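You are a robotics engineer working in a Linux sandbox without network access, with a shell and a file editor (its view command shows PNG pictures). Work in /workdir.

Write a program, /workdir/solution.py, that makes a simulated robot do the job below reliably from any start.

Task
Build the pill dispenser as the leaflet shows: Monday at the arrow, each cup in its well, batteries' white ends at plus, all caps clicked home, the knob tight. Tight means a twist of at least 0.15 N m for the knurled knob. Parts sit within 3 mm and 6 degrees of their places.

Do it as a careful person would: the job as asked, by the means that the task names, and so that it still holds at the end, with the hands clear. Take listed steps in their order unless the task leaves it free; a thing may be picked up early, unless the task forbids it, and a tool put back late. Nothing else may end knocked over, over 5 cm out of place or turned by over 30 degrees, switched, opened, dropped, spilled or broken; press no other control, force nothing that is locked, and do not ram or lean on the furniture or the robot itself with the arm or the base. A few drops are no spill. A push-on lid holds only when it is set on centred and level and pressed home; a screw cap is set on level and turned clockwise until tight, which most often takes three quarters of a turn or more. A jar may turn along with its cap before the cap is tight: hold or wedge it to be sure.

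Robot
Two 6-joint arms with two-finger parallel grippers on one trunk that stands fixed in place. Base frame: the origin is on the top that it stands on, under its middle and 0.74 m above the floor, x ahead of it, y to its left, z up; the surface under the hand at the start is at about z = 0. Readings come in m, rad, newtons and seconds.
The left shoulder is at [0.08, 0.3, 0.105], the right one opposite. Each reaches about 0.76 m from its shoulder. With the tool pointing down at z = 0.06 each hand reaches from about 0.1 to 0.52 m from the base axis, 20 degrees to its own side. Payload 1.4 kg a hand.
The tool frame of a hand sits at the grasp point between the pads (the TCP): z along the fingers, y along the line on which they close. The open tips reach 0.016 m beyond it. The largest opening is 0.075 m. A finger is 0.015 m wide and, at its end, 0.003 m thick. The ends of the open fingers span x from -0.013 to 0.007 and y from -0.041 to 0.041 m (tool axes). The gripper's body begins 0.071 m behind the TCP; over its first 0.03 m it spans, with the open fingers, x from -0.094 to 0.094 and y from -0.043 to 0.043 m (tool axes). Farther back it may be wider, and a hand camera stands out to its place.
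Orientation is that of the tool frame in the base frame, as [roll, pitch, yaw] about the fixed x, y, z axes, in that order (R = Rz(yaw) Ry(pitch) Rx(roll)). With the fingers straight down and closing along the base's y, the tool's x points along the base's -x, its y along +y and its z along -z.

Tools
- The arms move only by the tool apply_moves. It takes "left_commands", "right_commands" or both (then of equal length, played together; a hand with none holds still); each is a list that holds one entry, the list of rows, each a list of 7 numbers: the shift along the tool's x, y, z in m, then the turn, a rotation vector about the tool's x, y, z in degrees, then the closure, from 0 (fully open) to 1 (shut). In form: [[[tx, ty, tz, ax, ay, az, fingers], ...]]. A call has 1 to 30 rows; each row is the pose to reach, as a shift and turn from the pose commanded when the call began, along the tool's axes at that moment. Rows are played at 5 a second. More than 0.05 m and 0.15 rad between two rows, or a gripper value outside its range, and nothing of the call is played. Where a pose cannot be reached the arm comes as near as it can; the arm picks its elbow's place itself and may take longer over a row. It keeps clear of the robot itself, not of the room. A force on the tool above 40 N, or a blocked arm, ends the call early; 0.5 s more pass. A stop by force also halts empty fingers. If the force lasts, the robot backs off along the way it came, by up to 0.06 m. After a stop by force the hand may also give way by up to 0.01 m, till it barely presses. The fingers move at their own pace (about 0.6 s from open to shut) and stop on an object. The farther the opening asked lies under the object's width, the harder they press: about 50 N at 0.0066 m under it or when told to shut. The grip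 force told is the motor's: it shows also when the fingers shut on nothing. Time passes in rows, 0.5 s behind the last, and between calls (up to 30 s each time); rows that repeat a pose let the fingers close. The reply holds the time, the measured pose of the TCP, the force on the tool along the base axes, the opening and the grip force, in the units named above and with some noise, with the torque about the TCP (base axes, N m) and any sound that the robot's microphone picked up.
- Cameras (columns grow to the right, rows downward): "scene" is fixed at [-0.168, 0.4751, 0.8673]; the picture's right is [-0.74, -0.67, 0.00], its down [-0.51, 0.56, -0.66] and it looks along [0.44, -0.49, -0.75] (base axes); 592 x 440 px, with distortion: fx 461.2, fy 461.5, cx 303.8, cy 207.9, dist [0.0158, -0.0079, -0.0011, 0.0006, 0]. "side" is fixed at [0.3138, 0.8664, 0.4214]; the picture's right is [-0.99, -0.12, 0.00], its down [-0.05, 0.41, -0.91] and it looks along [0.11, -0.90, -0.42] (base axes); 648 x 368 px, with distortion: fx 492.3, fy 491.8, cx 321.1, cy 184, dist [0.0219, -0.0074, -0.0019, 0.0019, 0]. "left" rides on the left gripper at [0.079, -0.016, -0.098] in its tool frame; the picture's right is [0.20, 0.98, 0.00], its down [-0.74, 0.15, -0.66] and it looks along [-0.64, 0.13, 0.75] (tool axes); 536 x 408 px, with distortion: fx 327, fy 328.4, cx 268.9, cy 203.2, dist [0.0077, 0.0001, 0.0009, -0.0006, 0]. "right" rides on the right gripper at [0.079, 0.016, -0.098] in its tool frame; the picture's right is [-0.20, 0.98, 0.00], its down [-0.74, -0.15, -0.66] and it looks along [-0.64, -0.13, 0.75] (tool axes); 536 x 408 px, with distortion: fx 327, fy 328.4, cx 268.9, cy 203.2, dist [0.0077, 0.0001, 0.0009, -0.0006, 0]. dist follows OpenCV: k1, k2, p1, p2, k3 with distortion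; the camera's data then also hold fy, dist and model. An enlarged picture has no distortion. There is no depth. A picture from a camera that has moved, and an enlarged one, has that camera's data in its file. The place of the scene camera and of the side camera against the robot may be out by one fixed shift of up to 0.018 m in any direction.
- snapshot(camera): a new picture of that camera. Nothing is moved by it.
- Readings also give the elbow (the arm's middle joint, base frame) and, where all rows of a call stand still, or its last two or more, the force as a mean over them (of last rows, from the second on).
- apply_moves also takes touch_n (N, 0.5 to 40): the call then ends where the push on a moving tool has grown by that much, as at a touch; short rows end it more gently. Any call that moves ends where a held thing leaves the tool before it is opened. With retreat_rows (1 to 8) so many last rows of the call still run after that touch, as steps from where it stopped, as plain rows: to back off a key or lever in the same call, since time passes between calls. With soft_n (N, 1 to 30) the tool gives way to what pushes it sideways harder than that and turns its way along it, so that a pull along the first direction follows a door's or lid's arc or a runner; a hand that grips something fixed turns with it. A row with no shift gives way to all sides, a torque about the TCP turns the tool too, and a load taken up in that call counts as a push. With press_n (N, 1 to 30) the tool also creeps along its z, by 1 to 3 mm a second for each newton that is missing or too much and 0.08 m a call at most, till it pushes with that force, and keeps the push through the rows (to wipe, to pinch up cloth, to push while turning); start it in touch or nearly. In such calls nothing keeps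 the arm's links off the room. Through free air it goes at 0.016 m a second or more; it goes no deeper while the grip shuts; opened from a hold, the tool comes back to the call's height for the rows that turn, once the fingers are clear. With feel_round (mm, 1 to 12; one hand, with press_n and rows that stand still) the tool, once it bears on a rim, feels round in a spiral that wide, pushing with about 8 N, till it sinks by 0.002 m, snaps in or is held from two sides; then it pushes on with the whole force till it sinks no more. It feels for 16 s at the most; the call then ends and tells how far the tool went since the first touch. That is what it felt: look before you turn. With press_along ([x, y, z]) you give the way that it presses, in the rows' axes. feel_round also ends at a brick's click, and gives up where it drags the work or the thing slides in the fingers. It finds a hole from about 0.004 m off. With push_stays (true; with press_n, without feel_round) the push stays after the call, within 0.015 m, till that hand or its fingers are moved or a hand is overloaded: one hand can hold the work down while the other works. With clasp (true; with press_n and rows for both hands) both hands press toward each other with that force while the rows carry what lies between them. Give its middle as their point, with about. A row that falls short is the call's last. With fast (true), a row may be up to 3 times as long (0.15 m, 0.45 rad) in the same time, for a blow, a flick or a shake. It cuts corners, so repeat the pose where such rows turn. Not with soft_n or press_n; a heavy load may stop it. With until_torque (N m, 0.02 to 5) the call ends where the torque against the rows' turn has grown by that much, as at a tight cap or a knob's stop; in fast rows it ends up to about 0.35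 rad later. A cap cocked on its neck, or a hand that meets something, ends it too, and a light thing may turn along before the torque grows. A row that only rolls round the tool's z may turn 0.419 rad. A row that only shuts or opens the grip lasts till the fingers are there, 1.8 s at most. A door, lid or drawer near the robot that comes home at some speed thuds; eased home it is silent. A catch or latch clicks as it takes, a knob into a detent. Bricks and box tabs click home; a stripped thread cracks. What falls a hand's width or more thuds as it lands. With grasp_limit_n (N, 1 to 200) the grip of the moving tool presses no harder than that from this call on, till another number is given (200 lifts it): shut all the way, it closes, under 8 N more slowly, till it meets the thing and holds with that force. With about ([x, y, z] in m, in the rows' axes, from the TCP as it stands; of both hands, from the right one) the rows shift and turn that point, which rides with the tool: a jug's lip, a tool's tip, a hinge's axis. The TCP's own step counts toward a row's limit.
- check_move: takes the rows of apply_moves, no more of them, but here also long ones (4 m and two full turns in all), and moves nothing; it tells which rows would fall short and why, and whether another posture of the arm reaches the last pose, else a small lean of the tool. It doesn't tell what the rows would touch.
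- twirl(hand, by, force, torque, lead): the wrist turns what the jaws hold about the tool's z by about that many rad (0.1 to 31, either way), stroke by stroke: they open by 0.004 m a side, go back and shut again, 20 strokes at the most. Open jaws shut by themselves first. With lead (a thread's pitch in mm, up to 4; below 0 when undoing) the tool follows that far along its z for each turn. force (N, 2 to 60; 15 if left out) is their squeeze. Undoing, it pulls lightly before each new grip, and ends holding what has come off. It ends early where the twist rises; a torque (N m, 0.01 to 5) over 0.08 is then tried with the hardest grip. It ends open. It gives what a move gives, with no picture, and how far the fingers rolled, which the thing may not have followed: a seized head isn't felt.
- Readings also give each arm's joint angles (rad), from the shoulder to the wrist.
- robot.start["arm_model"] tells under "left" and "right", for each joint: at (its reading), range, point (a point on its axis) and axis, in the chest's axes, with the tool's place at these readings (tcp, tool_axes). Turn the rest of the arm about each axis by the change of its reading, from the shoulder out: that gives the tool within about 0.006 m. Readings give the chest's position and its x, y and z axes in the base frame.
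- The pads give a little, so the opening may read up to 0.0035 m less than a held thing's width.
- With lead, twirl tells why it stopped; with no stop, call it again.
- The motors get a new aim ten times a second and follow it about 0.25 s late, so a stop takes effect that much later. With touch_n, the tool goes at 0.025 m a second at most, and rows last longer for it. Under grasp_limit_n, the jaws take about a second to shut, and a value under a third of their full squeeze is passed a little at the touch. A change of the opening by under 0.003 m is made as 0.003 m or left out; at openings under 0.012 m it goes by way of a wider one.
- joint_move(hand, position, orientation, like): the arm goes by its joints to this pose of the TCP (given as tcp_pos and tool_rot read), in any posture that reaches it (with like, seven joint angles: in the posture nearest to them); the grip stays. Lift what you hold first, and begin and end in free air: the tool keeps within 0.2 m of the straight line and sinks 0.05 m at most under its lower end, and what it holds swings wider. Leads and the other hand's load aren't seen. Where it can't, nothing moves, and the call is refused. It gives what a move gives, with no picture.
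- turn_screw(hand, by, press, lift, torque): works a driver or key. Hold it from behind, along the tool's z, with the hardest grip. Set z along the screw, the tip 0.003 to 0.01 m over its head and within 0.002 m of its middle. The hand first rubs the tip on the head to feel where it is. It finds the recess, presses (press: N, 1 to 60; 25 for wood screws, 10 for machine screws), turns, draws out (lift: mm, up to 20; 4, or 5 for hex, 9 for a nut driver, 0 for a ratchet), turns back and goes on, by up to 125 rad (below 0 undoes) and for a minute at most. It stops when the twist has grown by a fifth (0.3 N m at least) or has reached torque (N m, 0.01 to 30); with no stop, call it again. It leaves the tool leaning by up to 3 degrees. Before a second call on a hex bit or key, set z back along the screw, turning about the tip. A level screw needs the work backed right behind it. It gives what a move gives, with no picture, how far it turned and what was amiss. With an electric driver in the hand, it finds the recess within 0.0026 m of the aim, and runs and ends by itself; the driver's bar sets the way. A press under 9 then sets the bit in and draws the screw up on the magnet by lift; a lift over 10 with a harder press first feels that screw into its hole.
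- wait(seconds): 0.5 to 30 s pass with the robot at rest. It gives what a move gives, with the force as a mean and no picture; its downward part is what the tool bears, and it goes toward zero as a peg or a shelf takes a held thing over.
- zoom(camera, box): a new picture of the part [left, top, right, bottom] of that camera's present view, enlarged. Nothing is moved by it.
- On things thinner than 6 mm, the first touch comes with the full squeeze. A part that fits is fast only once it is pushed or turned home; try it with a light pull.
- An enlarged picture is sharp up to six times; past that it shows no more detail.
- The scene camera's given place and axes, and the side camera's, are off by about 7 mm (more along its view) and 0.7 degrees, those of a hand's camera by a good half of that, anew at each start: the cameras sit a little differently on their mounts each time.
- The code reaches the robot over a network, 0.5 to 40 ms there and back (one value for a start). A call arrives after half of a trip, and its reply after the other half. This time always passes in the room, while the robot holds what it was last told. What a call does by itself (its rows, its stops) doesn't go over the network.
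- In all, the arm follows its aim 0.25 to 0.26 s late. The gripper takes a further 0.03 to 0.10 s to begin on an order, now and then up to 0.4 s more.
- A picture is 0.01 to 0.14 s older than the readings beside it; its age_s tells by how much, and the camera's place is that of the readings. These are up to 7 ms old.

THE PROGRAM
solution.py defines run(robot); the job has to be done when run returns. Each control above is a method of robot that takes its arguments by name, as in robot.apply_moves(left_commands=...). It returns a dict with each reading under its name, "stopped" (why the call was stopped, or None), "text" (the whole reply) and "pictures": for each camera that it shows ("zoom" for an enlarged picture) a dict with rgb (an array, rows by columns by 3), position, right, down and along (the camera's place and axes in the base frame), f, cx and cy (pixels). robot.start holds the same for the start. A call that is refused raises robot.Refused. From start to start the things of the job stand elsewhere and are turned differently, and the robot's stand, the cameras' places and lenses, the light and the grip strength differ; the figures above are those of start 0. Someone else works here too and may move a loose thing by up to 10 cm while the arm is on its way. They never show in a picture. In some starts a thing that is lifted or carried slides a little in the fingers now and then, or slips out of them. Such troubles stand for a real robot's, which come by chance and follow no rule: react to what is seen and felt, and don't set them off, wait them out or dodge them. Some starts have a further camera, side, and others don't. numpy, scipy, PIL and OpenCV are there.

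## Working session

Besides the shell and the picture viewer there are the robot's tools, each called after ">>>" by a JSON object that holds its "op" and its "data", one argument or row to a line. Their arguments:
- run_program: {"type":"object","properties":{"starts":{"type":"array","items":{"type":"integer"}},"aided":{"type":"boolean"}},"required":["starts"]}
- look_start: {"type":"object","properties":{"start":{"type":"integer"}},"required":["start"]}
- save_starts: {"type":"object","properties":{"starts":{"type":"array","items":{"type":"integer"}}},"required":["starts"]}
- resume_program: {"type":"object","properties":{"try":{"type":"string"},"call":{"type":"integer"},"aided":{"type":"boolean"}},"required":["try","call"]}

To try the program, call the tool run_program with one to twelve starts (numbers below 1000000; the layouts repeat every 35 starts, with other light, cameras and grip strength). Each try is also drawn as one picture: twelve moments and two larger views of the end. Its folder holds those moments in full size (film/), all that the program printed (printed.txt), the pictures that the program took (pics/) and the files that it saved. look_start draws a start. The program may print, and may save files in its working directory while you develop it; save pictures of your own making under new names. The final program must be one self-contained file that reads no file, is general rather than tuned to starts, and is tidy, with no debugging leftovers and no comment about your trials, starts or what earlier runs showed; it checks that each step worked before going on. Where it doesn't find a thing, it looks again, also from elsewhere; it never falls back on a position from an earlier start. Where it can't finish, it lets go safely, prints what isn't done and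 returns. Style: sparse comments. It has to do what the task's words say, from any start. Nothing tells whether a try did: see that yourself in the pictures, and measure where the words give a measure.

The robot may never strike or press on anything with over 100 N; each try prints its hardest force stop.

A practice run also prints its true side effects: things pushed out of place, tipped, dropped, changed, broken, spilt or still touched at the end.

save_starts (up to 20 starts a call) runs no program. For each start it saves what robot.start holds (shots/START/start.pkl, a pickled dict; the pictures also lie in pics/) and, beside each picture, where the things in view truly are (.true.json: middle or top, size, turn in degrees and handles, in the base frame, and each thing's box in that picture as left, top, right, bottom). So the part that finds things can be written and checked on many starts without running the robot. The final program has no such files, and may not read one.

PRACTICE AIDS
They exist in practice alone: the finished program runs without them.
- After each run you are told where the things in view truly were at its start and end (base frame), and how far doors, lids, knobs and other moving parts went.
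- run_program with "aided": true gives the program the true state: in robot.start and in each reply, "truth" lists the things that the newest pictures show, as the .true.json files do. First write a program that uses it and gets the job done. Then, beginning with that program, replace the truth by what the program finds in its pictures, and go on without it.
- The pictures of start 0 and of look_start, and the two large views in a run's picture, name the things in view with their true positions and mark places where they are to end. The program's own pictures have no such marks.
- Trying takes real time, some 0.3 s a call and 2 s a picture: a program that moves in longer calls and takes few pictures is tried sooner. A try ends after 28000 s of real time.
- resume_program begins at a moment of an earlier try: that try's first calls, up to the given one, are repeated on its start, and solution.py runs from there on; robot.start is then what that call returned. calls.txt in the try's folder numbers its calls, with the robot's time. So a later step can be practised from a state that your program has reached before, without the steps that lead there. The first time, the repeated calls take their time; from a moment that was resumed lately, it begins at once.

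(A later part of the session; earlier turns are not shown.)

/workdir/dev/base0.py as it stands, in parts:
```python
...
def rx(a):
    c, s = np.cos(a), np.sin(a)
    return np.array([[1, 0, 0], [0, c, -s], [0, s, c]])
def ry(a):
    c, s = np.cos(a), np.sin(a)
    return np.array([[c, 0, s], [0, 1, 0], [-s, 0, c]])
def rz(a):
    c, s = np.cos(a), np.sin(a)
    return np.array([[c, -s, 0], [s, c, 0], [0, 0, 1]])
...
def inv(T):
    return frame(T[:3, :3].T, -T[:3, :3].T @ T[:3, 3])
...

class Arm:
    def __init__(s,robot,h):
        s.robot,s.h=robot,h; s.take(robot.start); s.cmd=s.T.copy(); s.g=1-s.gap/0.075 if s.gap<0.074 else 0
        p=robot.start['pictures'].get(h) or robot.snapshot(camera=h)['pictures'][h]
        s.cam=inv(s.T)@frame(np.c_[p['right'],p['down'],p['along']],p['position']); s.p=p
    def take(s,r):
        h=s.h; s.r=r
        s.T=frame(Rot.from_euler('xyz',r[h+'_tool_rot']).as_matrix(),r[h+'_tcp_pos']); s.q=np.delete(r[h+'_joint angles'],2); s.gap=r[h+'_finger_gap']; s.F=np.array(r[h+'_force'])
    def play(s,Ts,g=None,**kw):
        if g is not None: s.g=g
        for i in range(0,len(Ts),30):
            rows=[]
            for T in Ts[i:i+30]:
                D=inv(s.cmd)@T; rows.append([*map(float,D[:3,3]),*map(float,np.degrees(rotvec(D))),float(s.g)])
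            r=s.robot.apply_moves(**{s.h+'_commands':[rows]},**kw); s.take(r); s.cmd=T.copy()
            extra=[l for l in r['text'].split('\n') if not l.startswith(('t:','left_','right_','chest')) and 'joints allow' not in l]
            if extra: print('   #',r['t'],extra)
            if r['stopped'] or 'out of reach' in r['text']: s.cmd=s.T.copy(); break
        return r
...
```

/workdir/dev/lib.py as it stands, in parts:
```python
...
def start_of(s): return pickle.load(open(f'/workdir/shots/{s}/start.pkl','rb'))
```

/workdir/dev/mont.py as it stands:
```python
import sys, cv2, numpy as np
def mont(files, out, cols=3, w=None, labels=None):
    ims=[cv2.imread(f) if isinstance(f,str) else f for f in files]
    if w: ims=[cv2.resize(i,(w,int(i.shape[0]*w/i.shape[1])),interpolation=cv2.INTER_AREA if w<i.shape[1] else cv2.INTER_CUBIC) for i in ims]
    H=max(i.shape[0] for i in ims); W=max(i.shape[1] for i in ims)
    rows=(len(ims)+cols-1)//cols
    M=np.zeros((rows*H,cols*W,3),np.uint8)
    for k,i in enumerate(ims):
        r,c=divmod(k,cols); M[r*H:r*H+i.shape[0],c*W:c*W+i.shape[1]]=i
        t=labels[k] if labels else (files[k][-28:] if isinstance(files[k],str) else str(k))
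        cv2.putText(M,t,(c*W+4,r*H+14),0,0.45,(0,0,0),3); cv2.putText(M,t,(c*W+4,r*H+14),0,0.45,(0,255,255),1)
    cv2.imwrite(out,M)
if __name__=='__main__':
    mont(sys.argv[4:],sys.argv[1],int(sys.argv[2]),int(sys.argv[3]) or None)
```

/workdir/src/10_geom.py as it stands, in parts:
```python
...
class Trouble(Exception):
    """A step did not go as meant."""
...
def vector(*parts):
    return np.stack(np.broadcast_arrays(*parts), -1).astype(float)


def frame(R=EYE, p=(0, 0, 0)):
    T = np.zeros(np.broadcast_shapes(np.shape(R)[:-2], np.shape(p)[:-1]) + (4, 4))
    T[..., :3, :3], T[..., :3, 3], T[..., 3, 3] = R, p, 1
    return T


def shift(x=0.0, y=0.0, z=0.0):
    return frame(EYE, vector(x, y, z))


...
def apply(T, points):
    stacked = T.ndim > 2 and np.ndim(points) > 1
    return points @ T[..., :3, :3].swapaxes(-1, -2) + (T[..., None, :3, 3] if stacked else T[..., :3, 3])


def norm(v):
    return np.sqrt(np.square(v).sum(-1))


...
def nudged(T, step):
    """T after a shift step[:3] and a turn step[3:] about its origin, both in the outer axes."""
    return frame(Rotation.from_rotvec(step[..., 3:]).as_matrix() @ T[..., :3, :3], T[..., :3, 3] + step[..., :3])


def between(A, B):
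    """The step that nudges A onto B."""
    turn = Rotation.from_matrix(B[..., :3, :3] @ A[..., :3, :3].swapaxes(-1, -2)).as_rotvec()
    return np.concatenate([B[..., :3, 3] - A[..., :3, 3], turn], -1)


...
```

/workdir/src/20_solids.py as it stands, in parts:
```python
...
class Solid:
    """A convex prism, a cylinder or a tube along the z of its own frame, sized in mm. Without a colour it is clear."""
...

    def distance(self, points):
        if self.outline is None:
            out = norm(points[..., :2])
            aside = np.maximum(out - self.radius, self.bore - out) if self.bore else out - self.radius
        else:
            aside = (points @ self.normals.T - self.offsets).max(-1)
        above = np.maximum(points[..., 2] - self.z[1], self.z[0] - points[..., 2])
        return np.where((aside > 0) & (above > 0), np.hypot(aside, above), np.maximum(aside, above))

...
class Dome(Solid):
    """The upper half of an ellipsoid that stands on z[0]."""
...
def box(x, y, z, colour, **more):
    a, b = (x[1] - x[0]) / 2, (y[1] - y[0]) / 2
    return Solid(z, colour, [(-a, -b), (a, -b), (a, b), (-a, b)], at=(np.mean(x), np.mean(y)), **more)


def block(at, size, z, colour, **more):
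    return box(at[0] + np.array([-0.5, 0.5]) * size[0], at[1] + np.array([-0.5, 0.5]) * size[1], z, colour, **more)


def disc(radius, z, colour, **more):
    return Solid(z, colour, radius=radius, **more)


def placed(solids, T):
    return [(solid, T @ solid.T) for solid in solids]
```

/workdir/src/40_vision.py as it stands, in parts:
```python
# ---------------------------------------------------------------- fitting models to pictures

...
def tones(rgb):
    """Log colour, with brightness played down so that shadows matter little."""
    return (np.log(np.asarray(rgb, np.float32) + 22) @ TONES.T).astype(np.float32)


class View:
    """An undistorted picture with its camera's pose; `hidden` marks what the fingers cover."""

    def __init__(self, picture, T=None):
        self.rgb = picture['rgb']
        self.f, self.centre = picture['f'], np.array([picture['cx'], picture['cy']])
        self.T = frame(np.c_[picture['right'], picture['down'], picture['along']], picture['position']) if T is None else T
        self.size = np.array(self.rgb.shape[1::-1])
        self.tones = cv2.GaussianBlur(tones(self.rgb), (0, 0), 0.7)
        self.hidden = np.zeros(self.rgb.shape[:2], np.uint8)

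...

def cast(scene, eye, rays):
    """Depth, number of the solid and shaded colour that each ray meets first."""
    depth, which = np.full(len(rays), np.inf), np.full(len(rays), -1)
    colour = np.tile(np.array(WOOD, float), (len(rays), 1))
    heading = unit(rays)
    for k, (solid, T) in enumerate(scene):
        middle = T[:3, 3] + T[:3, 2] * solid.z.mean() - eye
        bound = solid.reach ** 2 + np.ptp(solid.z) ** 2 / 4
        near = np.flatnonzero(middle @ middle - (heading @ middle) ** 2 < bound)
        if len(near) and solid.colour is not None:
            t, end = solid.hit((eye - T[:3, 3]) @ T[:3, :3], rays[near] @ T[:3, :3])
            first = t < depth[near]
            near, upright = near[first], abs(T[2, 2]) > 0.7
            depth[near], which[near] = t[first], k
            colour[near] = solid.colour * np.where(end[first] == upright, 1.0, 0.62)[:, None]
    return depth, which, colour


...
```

View /workdir/v/a.png

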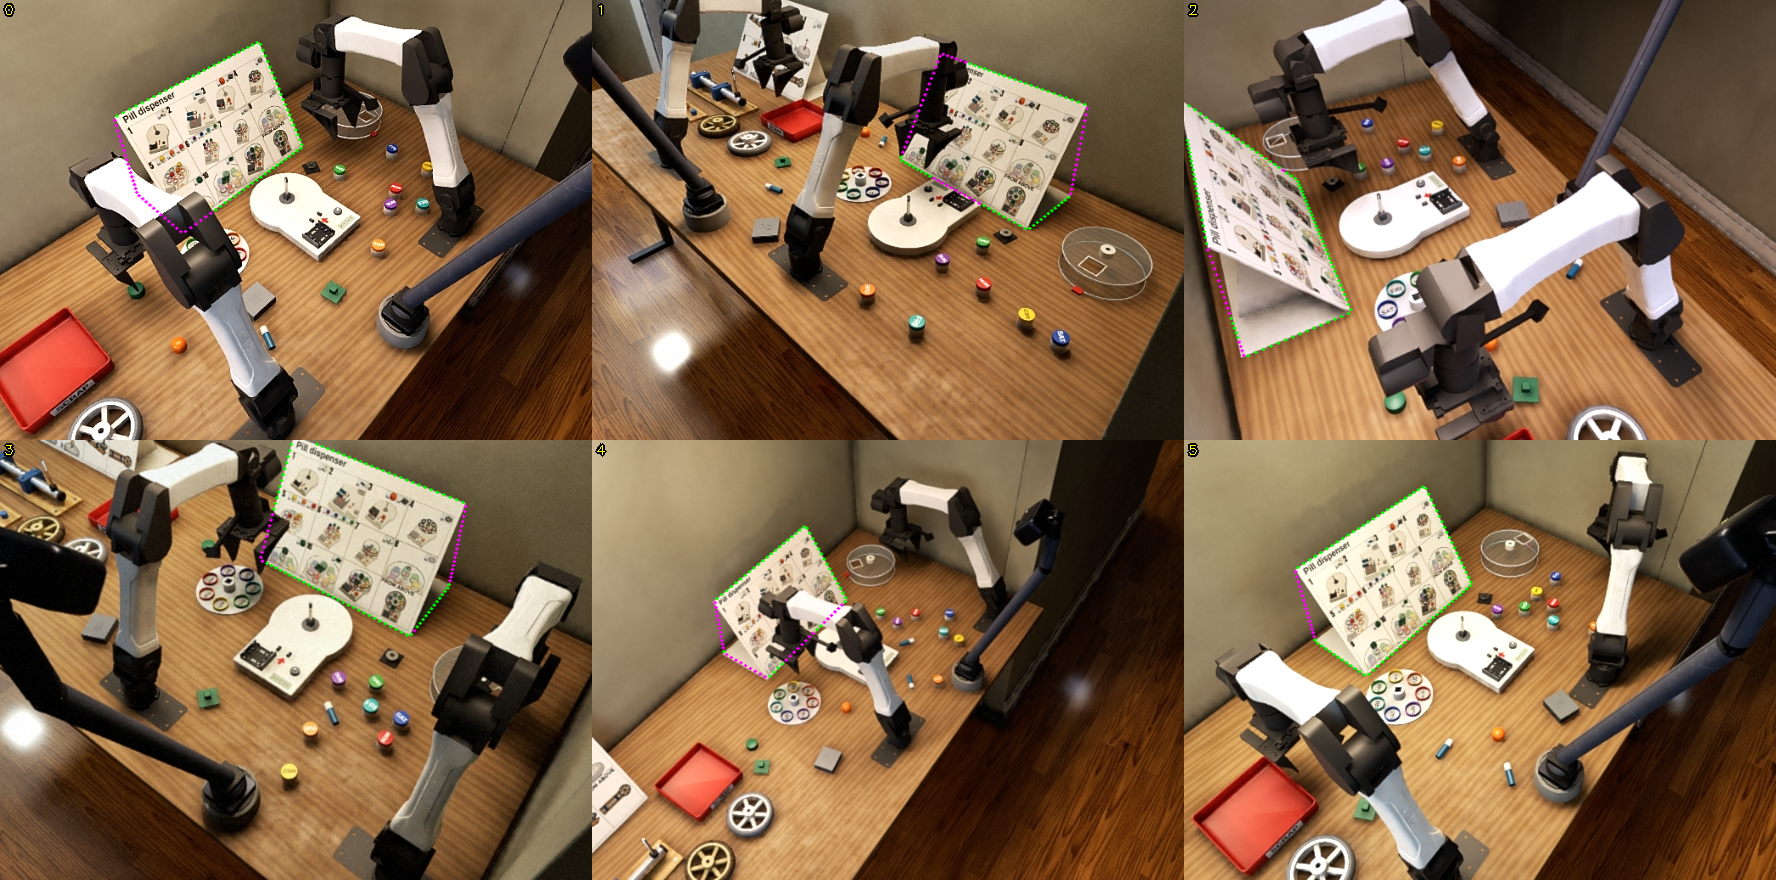

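```bash
cd /workdir; cat > src/30_parts.py <<'E'
# ---------------------------------------------------------------- the parts (mm, from the middle of each one's foot)

WOOD, WHITE, GREY, DARK, BLACK = (170, 115, 62), (235, 232, 222), (78, 78, 80), (50, 46, 44), (0, 0, 0)
RED, GREEN, BLUE, ORANGE, SILVER = (220, 45, 38), (45, 120, 80), (25, 85, 135), (225, 85, 10), (205, 205, 200)
DAYS = {'Monday': (205, 35, 35), 'Tuesday': (240, 125, 20), 'Wednesday': (240, 210, 40), 'Thursday': (45, 160, 55),
        'Friday': (25, 160, 170), 'Saturday': (25, 70, 180), 'Sunday': (115, 50, 170)}
WELLS = {day: rz(2 * np.pi * k / 7)[:2, 0] * -56.1 for k, day in enumerate(DAYS)}
DECK = 28


def base_model():
    top = lambda height: (DECK, DECK + height)
    solids = [disc(92, (0, DECK), WHITE, fillet=3, edges='s'),
              box((-172, 0), (-77.8, 77.8), (0, DECK), WHITE, fillet=3, edges='s'),
              box((-161, -111), (9.6, 62.4), top(2.1), DARK, edges='sf'),
              box((-165.4, -148.6), (-64.9, -15.1), top(0.2), (180, 188, 140)),
              Solid(top(0.2), RED, [(-106.5, -9), (-117.9, 1.7), (-117.9, -19.7)]),
              box((-125.7, -117.9), (-12.7, -5.3), top(0.2), RED),
              disc(10.3, top(6.1), GREY, at=(-122, -50), edges='sf'),
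              disc(2.7, top(12.9), WHITE, at=(-122, -50), fillet=2, edges='s'),
              disc(19.9, top(1.4), (120, 118, 115), edges='sf'),
              block((0, 0), (13.8, 13.8), top(19.2), GREY, edges='sf'),
              disc(4, (DECK, 85), (205, 195, 175), edges=''),
              disc(4, (85, 99.5), GREY, fillet=1, edges='s')]
    solids += [block((-136, y), (50, 2.5), top(14.5), GREY, edges='sf') for y in (8.4, 63.6)]
    solids += [block((-95.1, y), (11.7, 5.7), top(7.1), GREY, edges='sf') for y in (-13.8, 13.8)]
    solids += [block((x, y), (2.8, 5.5), top(9.1), (110, 105, 102), edges='s')
               for x in (-159.6, -141.4, -130.6, -112.4) for y in (17, 55)]
    return solids


def wheel_model():
    solids = [disc(80, (0, 4.2), WHITE, edges='s'), disc(15.2, (4.2, 30), WHITE, edges='s'),
              block((0, 0), (14.8, 14.8), (29.9, 30.05), DARK, edges='sf')]
    return solids + [disc(18.7, (4.2, 13.2), DAYS[day], bore=16.6, at=at, edges='sf') for day, at in WELLS.items()]


def cover_model():
    solids = [disc(87, (41.3, 44.8), SILVER, bore=85.3, fillet=0.6, edges='sf'),
              disc(87, (0, 3.7), SILVER, bore=85.3, fillet=0.6, edges='sf'),
              disc(14.7, (42, 58), WHITE, fillet=0.4, edges='sc'), disc(4.7, (57.9, 58.05), (120, 110, 100), edges='sf'),
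              box((-99.5, -86.5), (-9.5, 9.5), (0, 6.2), RED, edges='sf'), disc(86.5, (0, 44.5), None, edges='')]
    for s in (-19.65, 19.65):
        solids += [block((-55.8, s), (41.6, 2.3), (44.5, 48.3), WHITE, edges='s'),
                   block((-55.8 + s, 0), (2.3, 37), (44.5, 48.3), WHITE, edges='s')]
    return solids


def finger_model(gap):
    """The faces of the fingers that the hand's camera sees, in the tool frame."""
    solids, inner = [], gap / MM / 2
    back = ry(-2.6 * DEG) @ np.array([[0, 0, 1], [1, 0, 0], [0, 1, 0]])
    for s in (1, -1):
        solids.append(Solid(sorted((-s * inner, -s * (inner + 1))), BLACK, [(5.1, 16), (-5, 16), (-35.4, -25), (7.3, -25)],
                            R=rx(np.pi / 2), edges='sf'))
        for (z0, t0), (z1, t1) in (((0, 3.2), (-27.7, 7.2)), ((-27.7, 7.2), (-56, 17.7))):
            outline = [(s * inner, z0), (s * inner, z1), (s * (inner + t1), z1), (s * (inner + t0), z0)][::s]
            solids.append(Solid((-1, 0), BLACK, outline, at=(5.1, 0, 16), R=back, edges='sf'))
    return solids


LEAFLET = [Solid((-213, 213), WHITE, [(0, 0), (190, 0), (151, 267)], R=rx(np.pi / 2), edges='sf')]
BENCH = LEAFLET + [box((205, 400), (-900, 1500), (0, 900), None), box((-520, 400), (-900, -550), (0, 900), None),
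                   box((-200, 30), (495, 700), (0, 40), None), box((-340, -200), (510, 700), (0, 40), None),
                   box((-450, 0), (700, 1500), (0, 70), None), box((0, 400), (660, 1500), (0, 300), None)]
MOUNTINGS = [disc(62, (0, 70), None, at=(-10, 0)), disc(32, (0, 900), None, at=(-10, 0))]
MOUNTINGS += [solid for y in (-300, 300) for solid in (block((60, y), (76, 204), (0, 4), None),
                                                       disc(48, (0, 145), None, at=(60, y)))]


class Part:
    """A thing of the job, with how it is gripped and where it belongs.

    width, tip, squeeze: the grip's width, the fingertips' height on the part and the grip's force.
    ways: the number of yaws that the grip may have (0: any); turns: the same for the part in its seat.
    seat: its place on its host; entry: how far above that it first meets the host; lift: the height it comes in at.
    """

    def __init__(self, name, solids, width=0.0, tip=0.0, squeeze=12.0, ways=0, turns=0, host=None, seat=(0, 0, 0),
                 entry=0.0, lift=40.0, rest=0.0):
        self.name, self.solids, self.host = name, solids, host
        self.width, self.tip, self.squeeze, self.ways, self.turns = width * MM, tip * MM, squeeze, ways, turns
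        self.seat, self.entry, self.lift, self.rest = shift(*np.multiply(seat, MM)), entry * MM, lift * MM, rest * MM
        corners = np.concatenate([apply(solid.T, solid.corners()) for solid in solids])
        self.radius, self.height = norm(corners[:, :2]).max(), corners[:, 2].max()
        self.place = None  # on the table, or on the host once it is home
        self.home = False

    @property
    def pose(self):
        return self.host.pose @ self.place if self.home else self.place

    def scene(self, T=None):
        return placed(self.solids, self.pose if T is None else T)

    def balls(self):
        """Balls (x, y, z, radius) that fill the part, for keeping it clear of things."""
        r = min(self.height / 2, 14 * MM)
        a = np.arange(-8, 9) * 1.3 * max(r, 5 * MM)
        x, y, z = np.meshgrid(a, a, np.unique([r, self.height - r]))
        balls = vector(x, y, z, r).reshape(-1, 4)
        depth = np.min([solid.distance(apply(inv(solid.T), balls[:, :3] * [1, 1, 0] + UP * z))
                        for solid in self.solids for z in (2 * MM, r)], 0)
        return balls[depth < -0.3 * r]


def leaflet_steps():
    """The base and the parts in the leaflet's order."""
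    base = Part('base', base_model())
    lying = dict(R=rx(np.pi / 2), at=(0, 0, 7), fillet=0.4, edges='sf')
    cell = [disc(7, (-25, 8.7), BLUE, **lying), disc(7, (8.7, 23.8), WHITE, **lying)]
    parts = [Part('battery', cell, 14, 2, ways=2, turns=1, host=base, seat=(x, 36, DECK + 2.1), entry=12.4)
             for x in (-121.5, -150.5)]
    parts += [Part('alarm lens', [disc(14.5, (0, 14), ORANGE, edges='s'), Dome((14, 24.5), ORANGE, radius=14.3)],
                   29, 3.5, 25, host=base, seat=(-122, -50, DECK), entry=6.1),
              Part('battery hatch', [block((0, 0), (56.4, 64), (0, 20.5), (140, 140, 138), fillet=0.3, edges='sc')],
                   56.4, 6, 25, ways=2, turns=2, host=base, seat=(-136, 36, DECK), entry=14.5)]
    wheel = Part('cup wheel', wheel_model(), 30.4, 12, 30, turns=1, host=base, seat=(0, 0, DECK + 1.4), entry=17.8, lift=86)
    parts.append(wheel)
    for day in ('Wednesday', 'Tuesday', 'Monday', 'Sunday', 'Saturday', 'Friday', 'Thursday'):
        cup = [disc(15, (23, 32), DAYS[day], fillet=0.7), disc(14.7, (0, 23), (190, 150, 110), edges='')]
        parts.append(Part(day + ' cup', cup, 30, 16, host=wheel, seat=(*WELLS[day], 4.2), entry=9, lift=45))
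    cover = Part('cover', cover_model(), 29.4, 46.5, 35, turns=1, host=base, seat=(0, 0, DECK), entry=29.5, lift=86)
    lid = [block((0, 0), (42, 42), (6, 8.8), GREEN, fillet=0.4, edges='sc'), block((0, 0), (36, 36), (0, 6), GREEN, edges=''),
           block((0, 0), (13.4, 13.4), (8.8, 23), GREEN, fillet=1, edges='s')]
    parts += [cover,
              Part('washer', [disc(13, (0, 2), SILVER, bore=5, edges='s')], 26, -2, host=base, seat=(0, 0, DECK + 58),
                   entry=13.5, rest=12),
              Part('knob', [disc(17, (0, 19.5), GREEN, fillet=0.3, edges='sc')], 34, 5, 25, host=base,
                   seat=(0, 0, DECK + 60), entry=11.5),
              Part('window lid', lid, 13.4, 11, 25, ways=4, turns=4, host=cover, seat=(-55.8, 0, 42.3), entry=6)]
    return base, parts


E
python3 - <<'E'
s=open('/workdir/src/20_solids.py').read()
s=s.replace('''    def distance(self, points):''','''    def corners(self):
        ring = self.radius * rz(np.arange(16) * np.pi / 8)[:, :2, 0] if self.outline is None else self.outline
        return np.concatenate([np.c_[ring, np.full(len(ring), z)] for z in self.z])

    def distance(self, points):''')
open('/workdir/src/20_solids.py','w').write(s)
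E
cat > src/50_arm.py <<'E'
# ---------------------------------------------------------------- the arms

FLIP = np.diag([-1.0, 1.0, -1.0])
WRIST = np.array([0.044, 0.0, 0.1663])
LOW = np.array([-2.583, -1.535, 0.4, -1.535, 0.6, -2.059])
HIGH = np.array([3.019, 2.059, 3.0, 1.535, 2.55, 2.059])
UPPER, FORE, FORE_UP, LINK = 0.264, np.hypot(0.245, 0.06), np.arctan2(0.06, 0.245), 0.074
OPEN = 0.075

# Joint offsets, the sag of two wrist joints, a shift of the whole arm and a last tweak of the camera's mount
USUAL = np.r_[np.zeros(6), -5.2 * DEG, -10 * DEG, np.zeros(9)]
SPREAD = np.r_[np.array([0.8, 0.6, 0.6, 3.5, 3, 2, 1.2, 2.5]) * DEG, [25 * MM] * 3, [0.4 * MM] * 3, [0.35 * DEG] * 3]

# Balls (x, y, z, radius) round one finger, y from its pad, and round the rest of the hand
FINGER = np.array([(1, 2, 12, 5), (-4, 2, 8, 5), (2, 2.5, 4, 6), (-10, 2.5, -2, 7), (1, 3, -8, 8), (-21, 4, -15, 9),
                   (0, 6, -26, 11), (-35, 7, -28, 13), (-58, 9, -42, 16), (-85, 9, -51, 16), (-28, 9, -48, 16),
                   (0, 9, -48, 16)]) * MM
PALM = np.array([(x, y, -72, 26) for x in (-80, -44, -6) for y in (-26, 26)]
                + [(-44, 0, -105, 42), (-44, 0, -145, 46), (86, 0, -104, 36), (35, 0, -112, 24)]) * MM
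FINGER_HULL = np.array([(x, y, z) for xs, ys, z in (((-7, 5), (-0.5, 4), 17), ((-31, 9), (-0.5, 10), -20),
                                                    ((-100, 14), (-0.5, 24), -55)) for x in xs for y in ys]) * MM


def tool(p, yaw=0.0, tilt=0.0):
    """The tool at p, pointing down but for a tilt toward the heading `yaw`."""
    return frame(rz(yaw) @ ry(-np.asarray(tilt, float)) @ FLIP, p)


def skeleton(side, q):
    """The places of the shoulder, the elbow, the forearm's two ends and the wrist, and the tool's pose."""
    q = np.moveaxis(q, -1, 0)
    slope, pitch = q[1] + q[2] - np.pi / 2, q[1] + q[2] + q[3] - np.pi
    r = np.cumsum(vector(0.02, UPPER * np.sin(q[1]), 0.06 * np.sin(slope), 0.245 * np.cos(slope), -LINK * np.sin(pitch)), -1)
    z = np.cumsum(vector(0.105, UPPER * np.cos(q[1]), 0.06 * np.cos(slope), -0.245 * np.sin(slope), -LINK * np.cos(pitch)), -1)
    heading = -side * q[0]
    joints = vector(0.06 + r * np.cos(heading)[..., None], 0.3 * side + r * np.sin(heading)[..., None], z)
    R = rz(heading) @ ry(pitch) @ rx(side * (q[4] - np.pi / 2)) @ rz(side * q[5]) @ FLIP
    return joints, frame(R, joints[..., 4, :] + R @ WRIST)


def solve(side, T):
    """The joint angles for a pose of the tool; nan where it is too far."""
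    x, y, z = np.moveaxis(apply(T, -WRIST) - [0.06, 0.3 * side, 0.105], -1, 0)
    heading = np.arctan2(y, x)
    M = rz(-heading) @ T[..., :3, :3] @ FLIP
    pitch, lean = np.arctan2(M[..., 0, 2], M[..., 2, 2]), -np.arcsin(np.clip(M[..., 1, 2], -1, 1))
    r, z = np.hypot(x, y) - 0.02 + LINK * np.sin(pitch), z + LINK * np.cos(pitch)
    with np.errstate(invalid='ignore'):
        bend = np.arccos((r * r + z * z - UPPER ** 2 - FORE ** 2) / (2 * UPPER * FORE))
    shoulder = np.arctan2(r, z) - np.arctan2(FORE * np.sin(bend), UPPER + FORE * np.cos(bend))
    return vector(-side * heading, shoulder, bend + FORE_UP, pitch + np.pi - shoulder - bend - FORE_UP,
                  np.pi / 2 + side * lean, side * np.arctan2(M[..., 1, 0], M[..., 1, 1]))


def camera_of(picture):
    return frame(np.c_[picture['right'], picture['down'], picture['along']], picture['position'])


class Arm:
    """One arm with its camera. Joint angles are always as read; poses are true ones, as far as `bias` knows them."""

    def __init__(self, robot, hand):
        self.robot, self.hand, self.side = robot, hand, 1 if hand == 'left' else -1
        self.foot = np.array([0.06, 0.3 * self.side, 0.0])
        self.bias, self.closure = USUAL.copy(), 0.0
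        self.load = self.grip = None
        self.take(robot.start)
        self.command = self.reading
        self.lens = robot.start['pictures'].get(hand) or robot.snapshot(camera=hand)['pictures'][hand]
        self.nominal_mount = self.finger_mount = inv(self.reading) @ camera_of(self.lens)
        self.bias[8:11] -= self.drift(self.bias)

    def take(self, reply):
        R = Rotation.from_euler('xyz', reply[self.hand + '_tool_rot']).as_matrix()
        self.reading = frame(R, reply[self.hand + '_tcp_pos'])
        self.q, self.gap = solve(self.side, self.reading), reply[self.hand + '_finger_gap']

    def bend(self, q, bias):
        """By how much the true joint angles differ from those read."""
        joints, T = skeleton(self.side, q)
        heading, pitch = -self.side * q[..., 0], q[..., 1:4].sum(-1) - np.pi
        weight = apply(T, np.array([-0.03, 0, -0.11]))
        axes = rz(heading)[..., 1], self.side * (rz(heading) @ ry(pitch))[..., 0]
        levers = weight + 0.44 * joints[..., 4, :] - 1.44 * joints[..., 3, :], weight - joints[..., 4, :]
        sag = [np.cross(axis, lever)[..., 2] for axis, lever in zip(axes, levers)]
        return bias[:6] + vector(0, 0, 0, bias[6] * sag[0], bias[7] * sag[1], 0)

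    def pose_at(self, q, bias=None):
        bias = self.bias if bias is None else bias
        return shift(*bias[8:11]) @ skeleton(self.side, q + self.bend(q, bias))[1]

    def drift(self, bias):
        """The error of the TCP's reading straight ahead of the arm, where it is known to be small."""
        ahead = tool(self.foot + [0.336, 0, 0.12])
        return (self.pose_at(solve(self.side, ahead), bias) - ahead)[:3, 3]

    def joints_for(self, T):
        q = solve(self.side, shift(*-self.bias[8:11]) @ T)
        return q - self.bend(q - self.bias[:6], self.bias)

    def room(self, q):
        """How far the joints are from their ends."""
        both = np.stack([q, q + self.bias[:6]])
        return np.nan_to_num(np.minimum(both - LOW, HIGH - both).min((0, -1)), nan=-1)

    def heading(self, p):
        return np.arctan2(p[..., 1] - self.foot[1], p[..., 0] - self.foot[0])

    @property
    def pose(self):
        return self.pose_at(self.q)

    def mount(self, bias=None):
        return nudged(np.eye(4), (self.bias if bias is None else bias)[11:]) @ self.finger_mount

    def balls(self, q, gap, load=None):
        """Centres and radii of balls round the fingers, the rest of the hand, the arm and the load's balls."""
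        joints, T = skeleton(self.side, q + self.bend(q, self.bias))
        finger = FINGER + [0, gap / 2, 0, 0]
        hand = np.concatenate([finger, finger * [1, -1, 1, 1], PALM] + ([] if load is None else [load]))
        steps = np.array([0.4, 0.7, 1, 2, 2.25, 2.5, 2.75, 3, 4])
        links = np.maximum(1 - abs(steps[:, None] - np.arange(5)), 0) @ joints
        radii = np.array([42, 42, 56, 50, 42, 40, 42, 52, 56]) * MM
        return np.concatenate([apply(T, hand[:, :3]), links], -2) + self.bias[8:11], np.r_[hand[:, 3], radii]

    def play(self, path, gap=None, **options):
        """Runs through rows of joint angles; returns the last reply."""
        if gap is not None:
            self.closure = float(np.clip(1 - gap / OPEN, 0, 1))
        poses = skeleton(self.side, np.asarray(path))[1]
        for first in range(0, len(poses), 30):
            steps = between(np.eye(4), inv(self.command) @ poses[first:first + 30]) * np.repeat([1, 1 / DEG], 3)
            rows = np.c_[steps, np.full(len(steps), self.closure)].tolist()
            reply = self.robot.apply_moves(**{self.hand + '_commands': [rows]}, **options)
            self.take(reply)
            self.command = poses[first:first + 30][-1]
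            self.cut_short = bool(reply['stopped']) or 'out of reach' in reply['text']
            if self.cut_short:
                self.command = self.reading
                break
        return reply

    @property
    def aim(self):
        return solve(self.side, self.command)

    def rows_to(self, goal, start=None, step=0.042):
        """Rows along a straight line in joint space, none longer than a row may be."""
        start = self.aim if start is None else start
        fine = skeleton(self.side, np.linspace(start, goal, 25))[1]
        moves = between(fine[:-1], fine[1:])
        count = int(24 * max(norm(moves[:, :3]).max() / step, norm(moves[:, 3:]).max() / 0.135)) + 1
        return np.linspace(start, goal, count + 1)[1:]

    def glide(self, T, step=0.02, hold=0, **options):
        """Moves the tool straight to T."""
        start = self.pose_at(self.aim)
        move = between(start, T)
        count = int(max(norm(move[:3]) / step, norm(move[3:]) / 0.12)) + 1
        path = self.joints_for(nudged(start, np.minimum(np.arange(1, count + hold + 1) / count, 1)[:, None] * move))
        if np.isnan(path).any():
            raise Trouble('out of reach')
        return self.play(path, **options)

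    def settle(self, T, within=0.4 * MM, tries=4, point=(0, 0, 0.012)):
        """Brings the tool to rest at T in free air. A fading wiggle takes the joints' friction out of where it stops."""
        goal = self.joints_for(T)
        wiggle = 0.02 * (-0.78) ** np.arange(9)[:, None] * np.array([0.7, 1, 1, -1, 1, 1])
        for attempt in range(tries):
            self.play(np.r_[self.rows_to(goal, step=0.02), goal + wiggle, [goal]])
            miss = apply(T, np.array(point)) - apply(self.pose, np.array(point))
            self.command = nudged(self.command, between(self.command, self.reading) / (1 + attempt))
            if norm(miss[:2]) < within and abs(miss[2]) < 3 * within:
                break
        return miss

    def set_gap(self, gap, **options):
        return self.play([self.aim], gap, **options)

    def view(self, points=None):
        """A picture from the hand's camera, enlarged to just hold these points."""
        size = np.array(self.lens['rgb'].shape[1::-1])
        low, high = np.zeros(2), size
        if points is not None:
            pixels = np.clip(View.blank(self.lens, self.pose @ self.mount()).pixel(points), 0, size)
            span = size * np.clip((np.ptp(pixels, axis=0) / size).max(), 0.25, 1)
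            low = np.clip((pixels.min(0) + pixels.max(0) - span) / 2, 0, size - span)
            high = low + span
        picture = self.robot.zoom(camera=self.hand, box=np.r_[low, high].round().astype(int).tolist())['pictures']['zoom']
        self.reading = camera_of(picture) @ inv(self.nominal_mount)
        self.q = solve(self.side, self.reading)
        view = View(picture, self.pose @ self.mount())
        view.q, view.hand = self.q, self.pose
        for s, part in itertools.product((-1, 1), (np.s_[:8], np.s_[4:])):
            view.hide(apply(self.pose, (FINGER_HULL[part] + [0, self.gap / 2, 0]) * [1, s, 1]), 1.2 * MM)
        view.hide(apply(self.pose, np.array(list(itertools.product((-95, 8), (-70, 70), (-54, -75)))) * MM), 1.2 * MM)
        return view


E
python3 - <<'E'
s=open('/workdir/src/40_vision.py').read()
a=s.index('class View:'); b=s.index('def cast(')
s=s[:a]+'''class Camera:
    """A pinhole camera at the pose T."""

    def __init__(self, picture, T):
        self.f, self.centre, self.T = picture['f'], np.array([picture['cx'], picture['cy']]), T
        self.size = np.array(picture['rgb'].shape[1::-1])

    @property
    def eye(self):
        return self.T[:3, 3]

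    def depth(self, points):
        return (points - self.eye) @ self.T[:3, 2]

    def pixel(self, points):
        c = (points - self.eye) @ self.T[:3, :3]
        return self.f * c[..., :2] / np.maximum(c[..., 2:], 1e-3) + self.centre

    def rays(self, pixels):
        xy = (pixels - self.centre) / self.f
        return np.concatenate([xy, np.ones_like(xy[..., :1])], -1) @ self.T[:3, :3].T

    def ground(self, pixels, z=0.0):
        rays = self.rays(pixels)
        return self.eye + rays * ((z - self.eye[2]) / np.minimum(rays[..., 2], -1e-3))[..., None]


def camera_of(picture):
    return frame(np.c_[picture['right'], picture['down'], picture['along']], picture['position'])


class View(Camera):
    """An undistorted picture; `hidden` marks what the robot itself covers in it."""

    def __init__(self, picture, T=None):
        super().__init__(picture, camera_of(picture) if T is None else T)
        self.rgb = picture['rgb']
        self.tones = cv2.GaussianBlur(tones(self.rgb), (0, 0), 0.7)
        self.hidden = np.zeros(self.rgb.shape[:2], np.uint8)

    def hide(self, points, margin):
        hull = cv2.convexHull(np.clip(self.pixel(points), -9000, 9000).round().astype(np.int32))
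        cv2.fillConvexPoly(self.hidden, hull, 1)
        cv2.polylines(self.hidden, [hull], True, 1, int(2 * margin * self.f / max(self.depth(points).max(), 0.1)) + 1)

    def shows(self, pixels, border=3):
        inside = ((pixels >= border) & (pixels <= self.size - 1 - border)).all(-1)
        at = np.clip(pixels, 0, self.size - 1).astype(int)
        return inside & (self.hidden[at[..., 1], at[..., 0]] == 0)

    def sample(self, image, pixels):
        pixels = np.asarray(pixels, np.float32)
        return cv2.remap(image, pixels[..., 0], pixels[..., 1], cv2.INTER_LINEAR, borderMode=cv2.BORDER_REPLICATE)


'''+s[b:]
open('/workdir/src/40_vision.py','w').write(s)
s=open('/workdir/src/50_arm.py').read()
a=s.index('def camera_of('); b=s.index('class Arm:')
s=s[:a]+s[b:]
s=s.replace("View.blank(self.lens","Camera(self.lens")
open('/workdir/src/50_arm.py','w').write(s)
E
cat runs/007_start17/pics/$(ls runs/007_start17/pics | grep zoom.json | head -1); cat > dev/t.py <<'E'
exec(open('dev/lib.py').read())
class R: pass
r=R(); r.start=start_of(0)
print({k:v for k,v in r.start['pictures']['left'].items() if k!='rgb'}, r.start['left_tool_rot'])
a=Arm(r,'left'); print(a.q,a.bias[8:11],between(a.reading,a.pose),a.nominal_mount)
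base,parts=leaflet_steps()
for p in parts: print(p.name,p.radius,p.height,len(p.balls()))
t=time.time()
for i in range(100): a.pose_at(a.q)
print(time.time()-t); q=a.q+np.random.randn(5,6)*.2; a.bias[:6]=[.01,.01,-.01,.1,.06,.03]; print(a.joints_for(a.pose_at(q))-q)
E
python3 dev/t.py
```

```text
{"position": [0.3929, -0.3156, 0.2152], "right": [0.9774, -0.1953, 0.0803], "down": [-0.21, -0.9394, 0.271], "along": [0.0226, -0.2817, -0.9592], "f": 923.6, "cx": 346.4, "cy": 492.6, "age_s": 0.039}{'position': array([0.3192, 0.28  , 0.2187]), 'right': array([-0.2057,  0.9787, -0.0019]), 'down': array([0.7503, 0.1589, 0.6417]), 'along': array([ 0.6282,  0.1306, -0.767 ]), 'f': 327.0, 'cx': 268.9, 'cy': 203.2, 'fy': 328.4, 'dist': array([ 0.0077,  0.0001,  0.0009, -0.0006,  0.    ]), 'model': 'radial', 'age_s': 0.044} [-3.136, -0.019, -3.14]
[0.0078 0.4412 1.3135 1.4059 1.565  0.0094] [-0.0003  0.      0.0001] [ 0.0001  0.     -0.      0.0001 -0.0016 -0.    ] [[ 0.2041 -0.7382 -0.6429  0.0787]
 [ 0.979   0.154   0.1338 -0.0164]
 [ 0.0003 -0.6567  0.7542 -0.0986]
 [ 0.      0.      0.      1.    ]]
battery 0.02596150997149434 0.014000000000000002 4
battery 0.02596150997149434 0.014000000000000002 4
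alarm lens 0.014500000000000002 0.0245 0
battery hatch 0.04265254974793418 0.0205 15
cup wheel 0.08000000000000002 0.03005 2
Wednesday cup 0.015000000000000001 0.032 2
Tuesday cup 0.015000000000000001 0.032 2
Monday cup 0.015000000000000001 0.032 2
Sunday cup 0.015000000000000001 0.032 2
Saturday cup 0.015000000000000001 0.032 2
Friday cup 0.015000000000000001 0.032 2
Thursday cup 0.015000000000000001 0.032 2
cover 0.09995248871338823 0.05805 138
washer 0.013000000000000003 0.002 8
knob 0.017000000000000005 0.0195 5
window lid 0.029698484809835 0.023 0
0.022459983825683594
[[-0.      0.      0.     -0.0001  0.     -0.    ]
 [ 0.     -0.      0.     -0.0001 -0.      0.    ]
 [ 0.      0.      0.     -0.0001  0.      0.    ]
 [ 0.     -0.      0.     -0.0001  0.     -0.    ]
 [ 0.     -0.      0.     -0.0001  0.      0.    ]]
```

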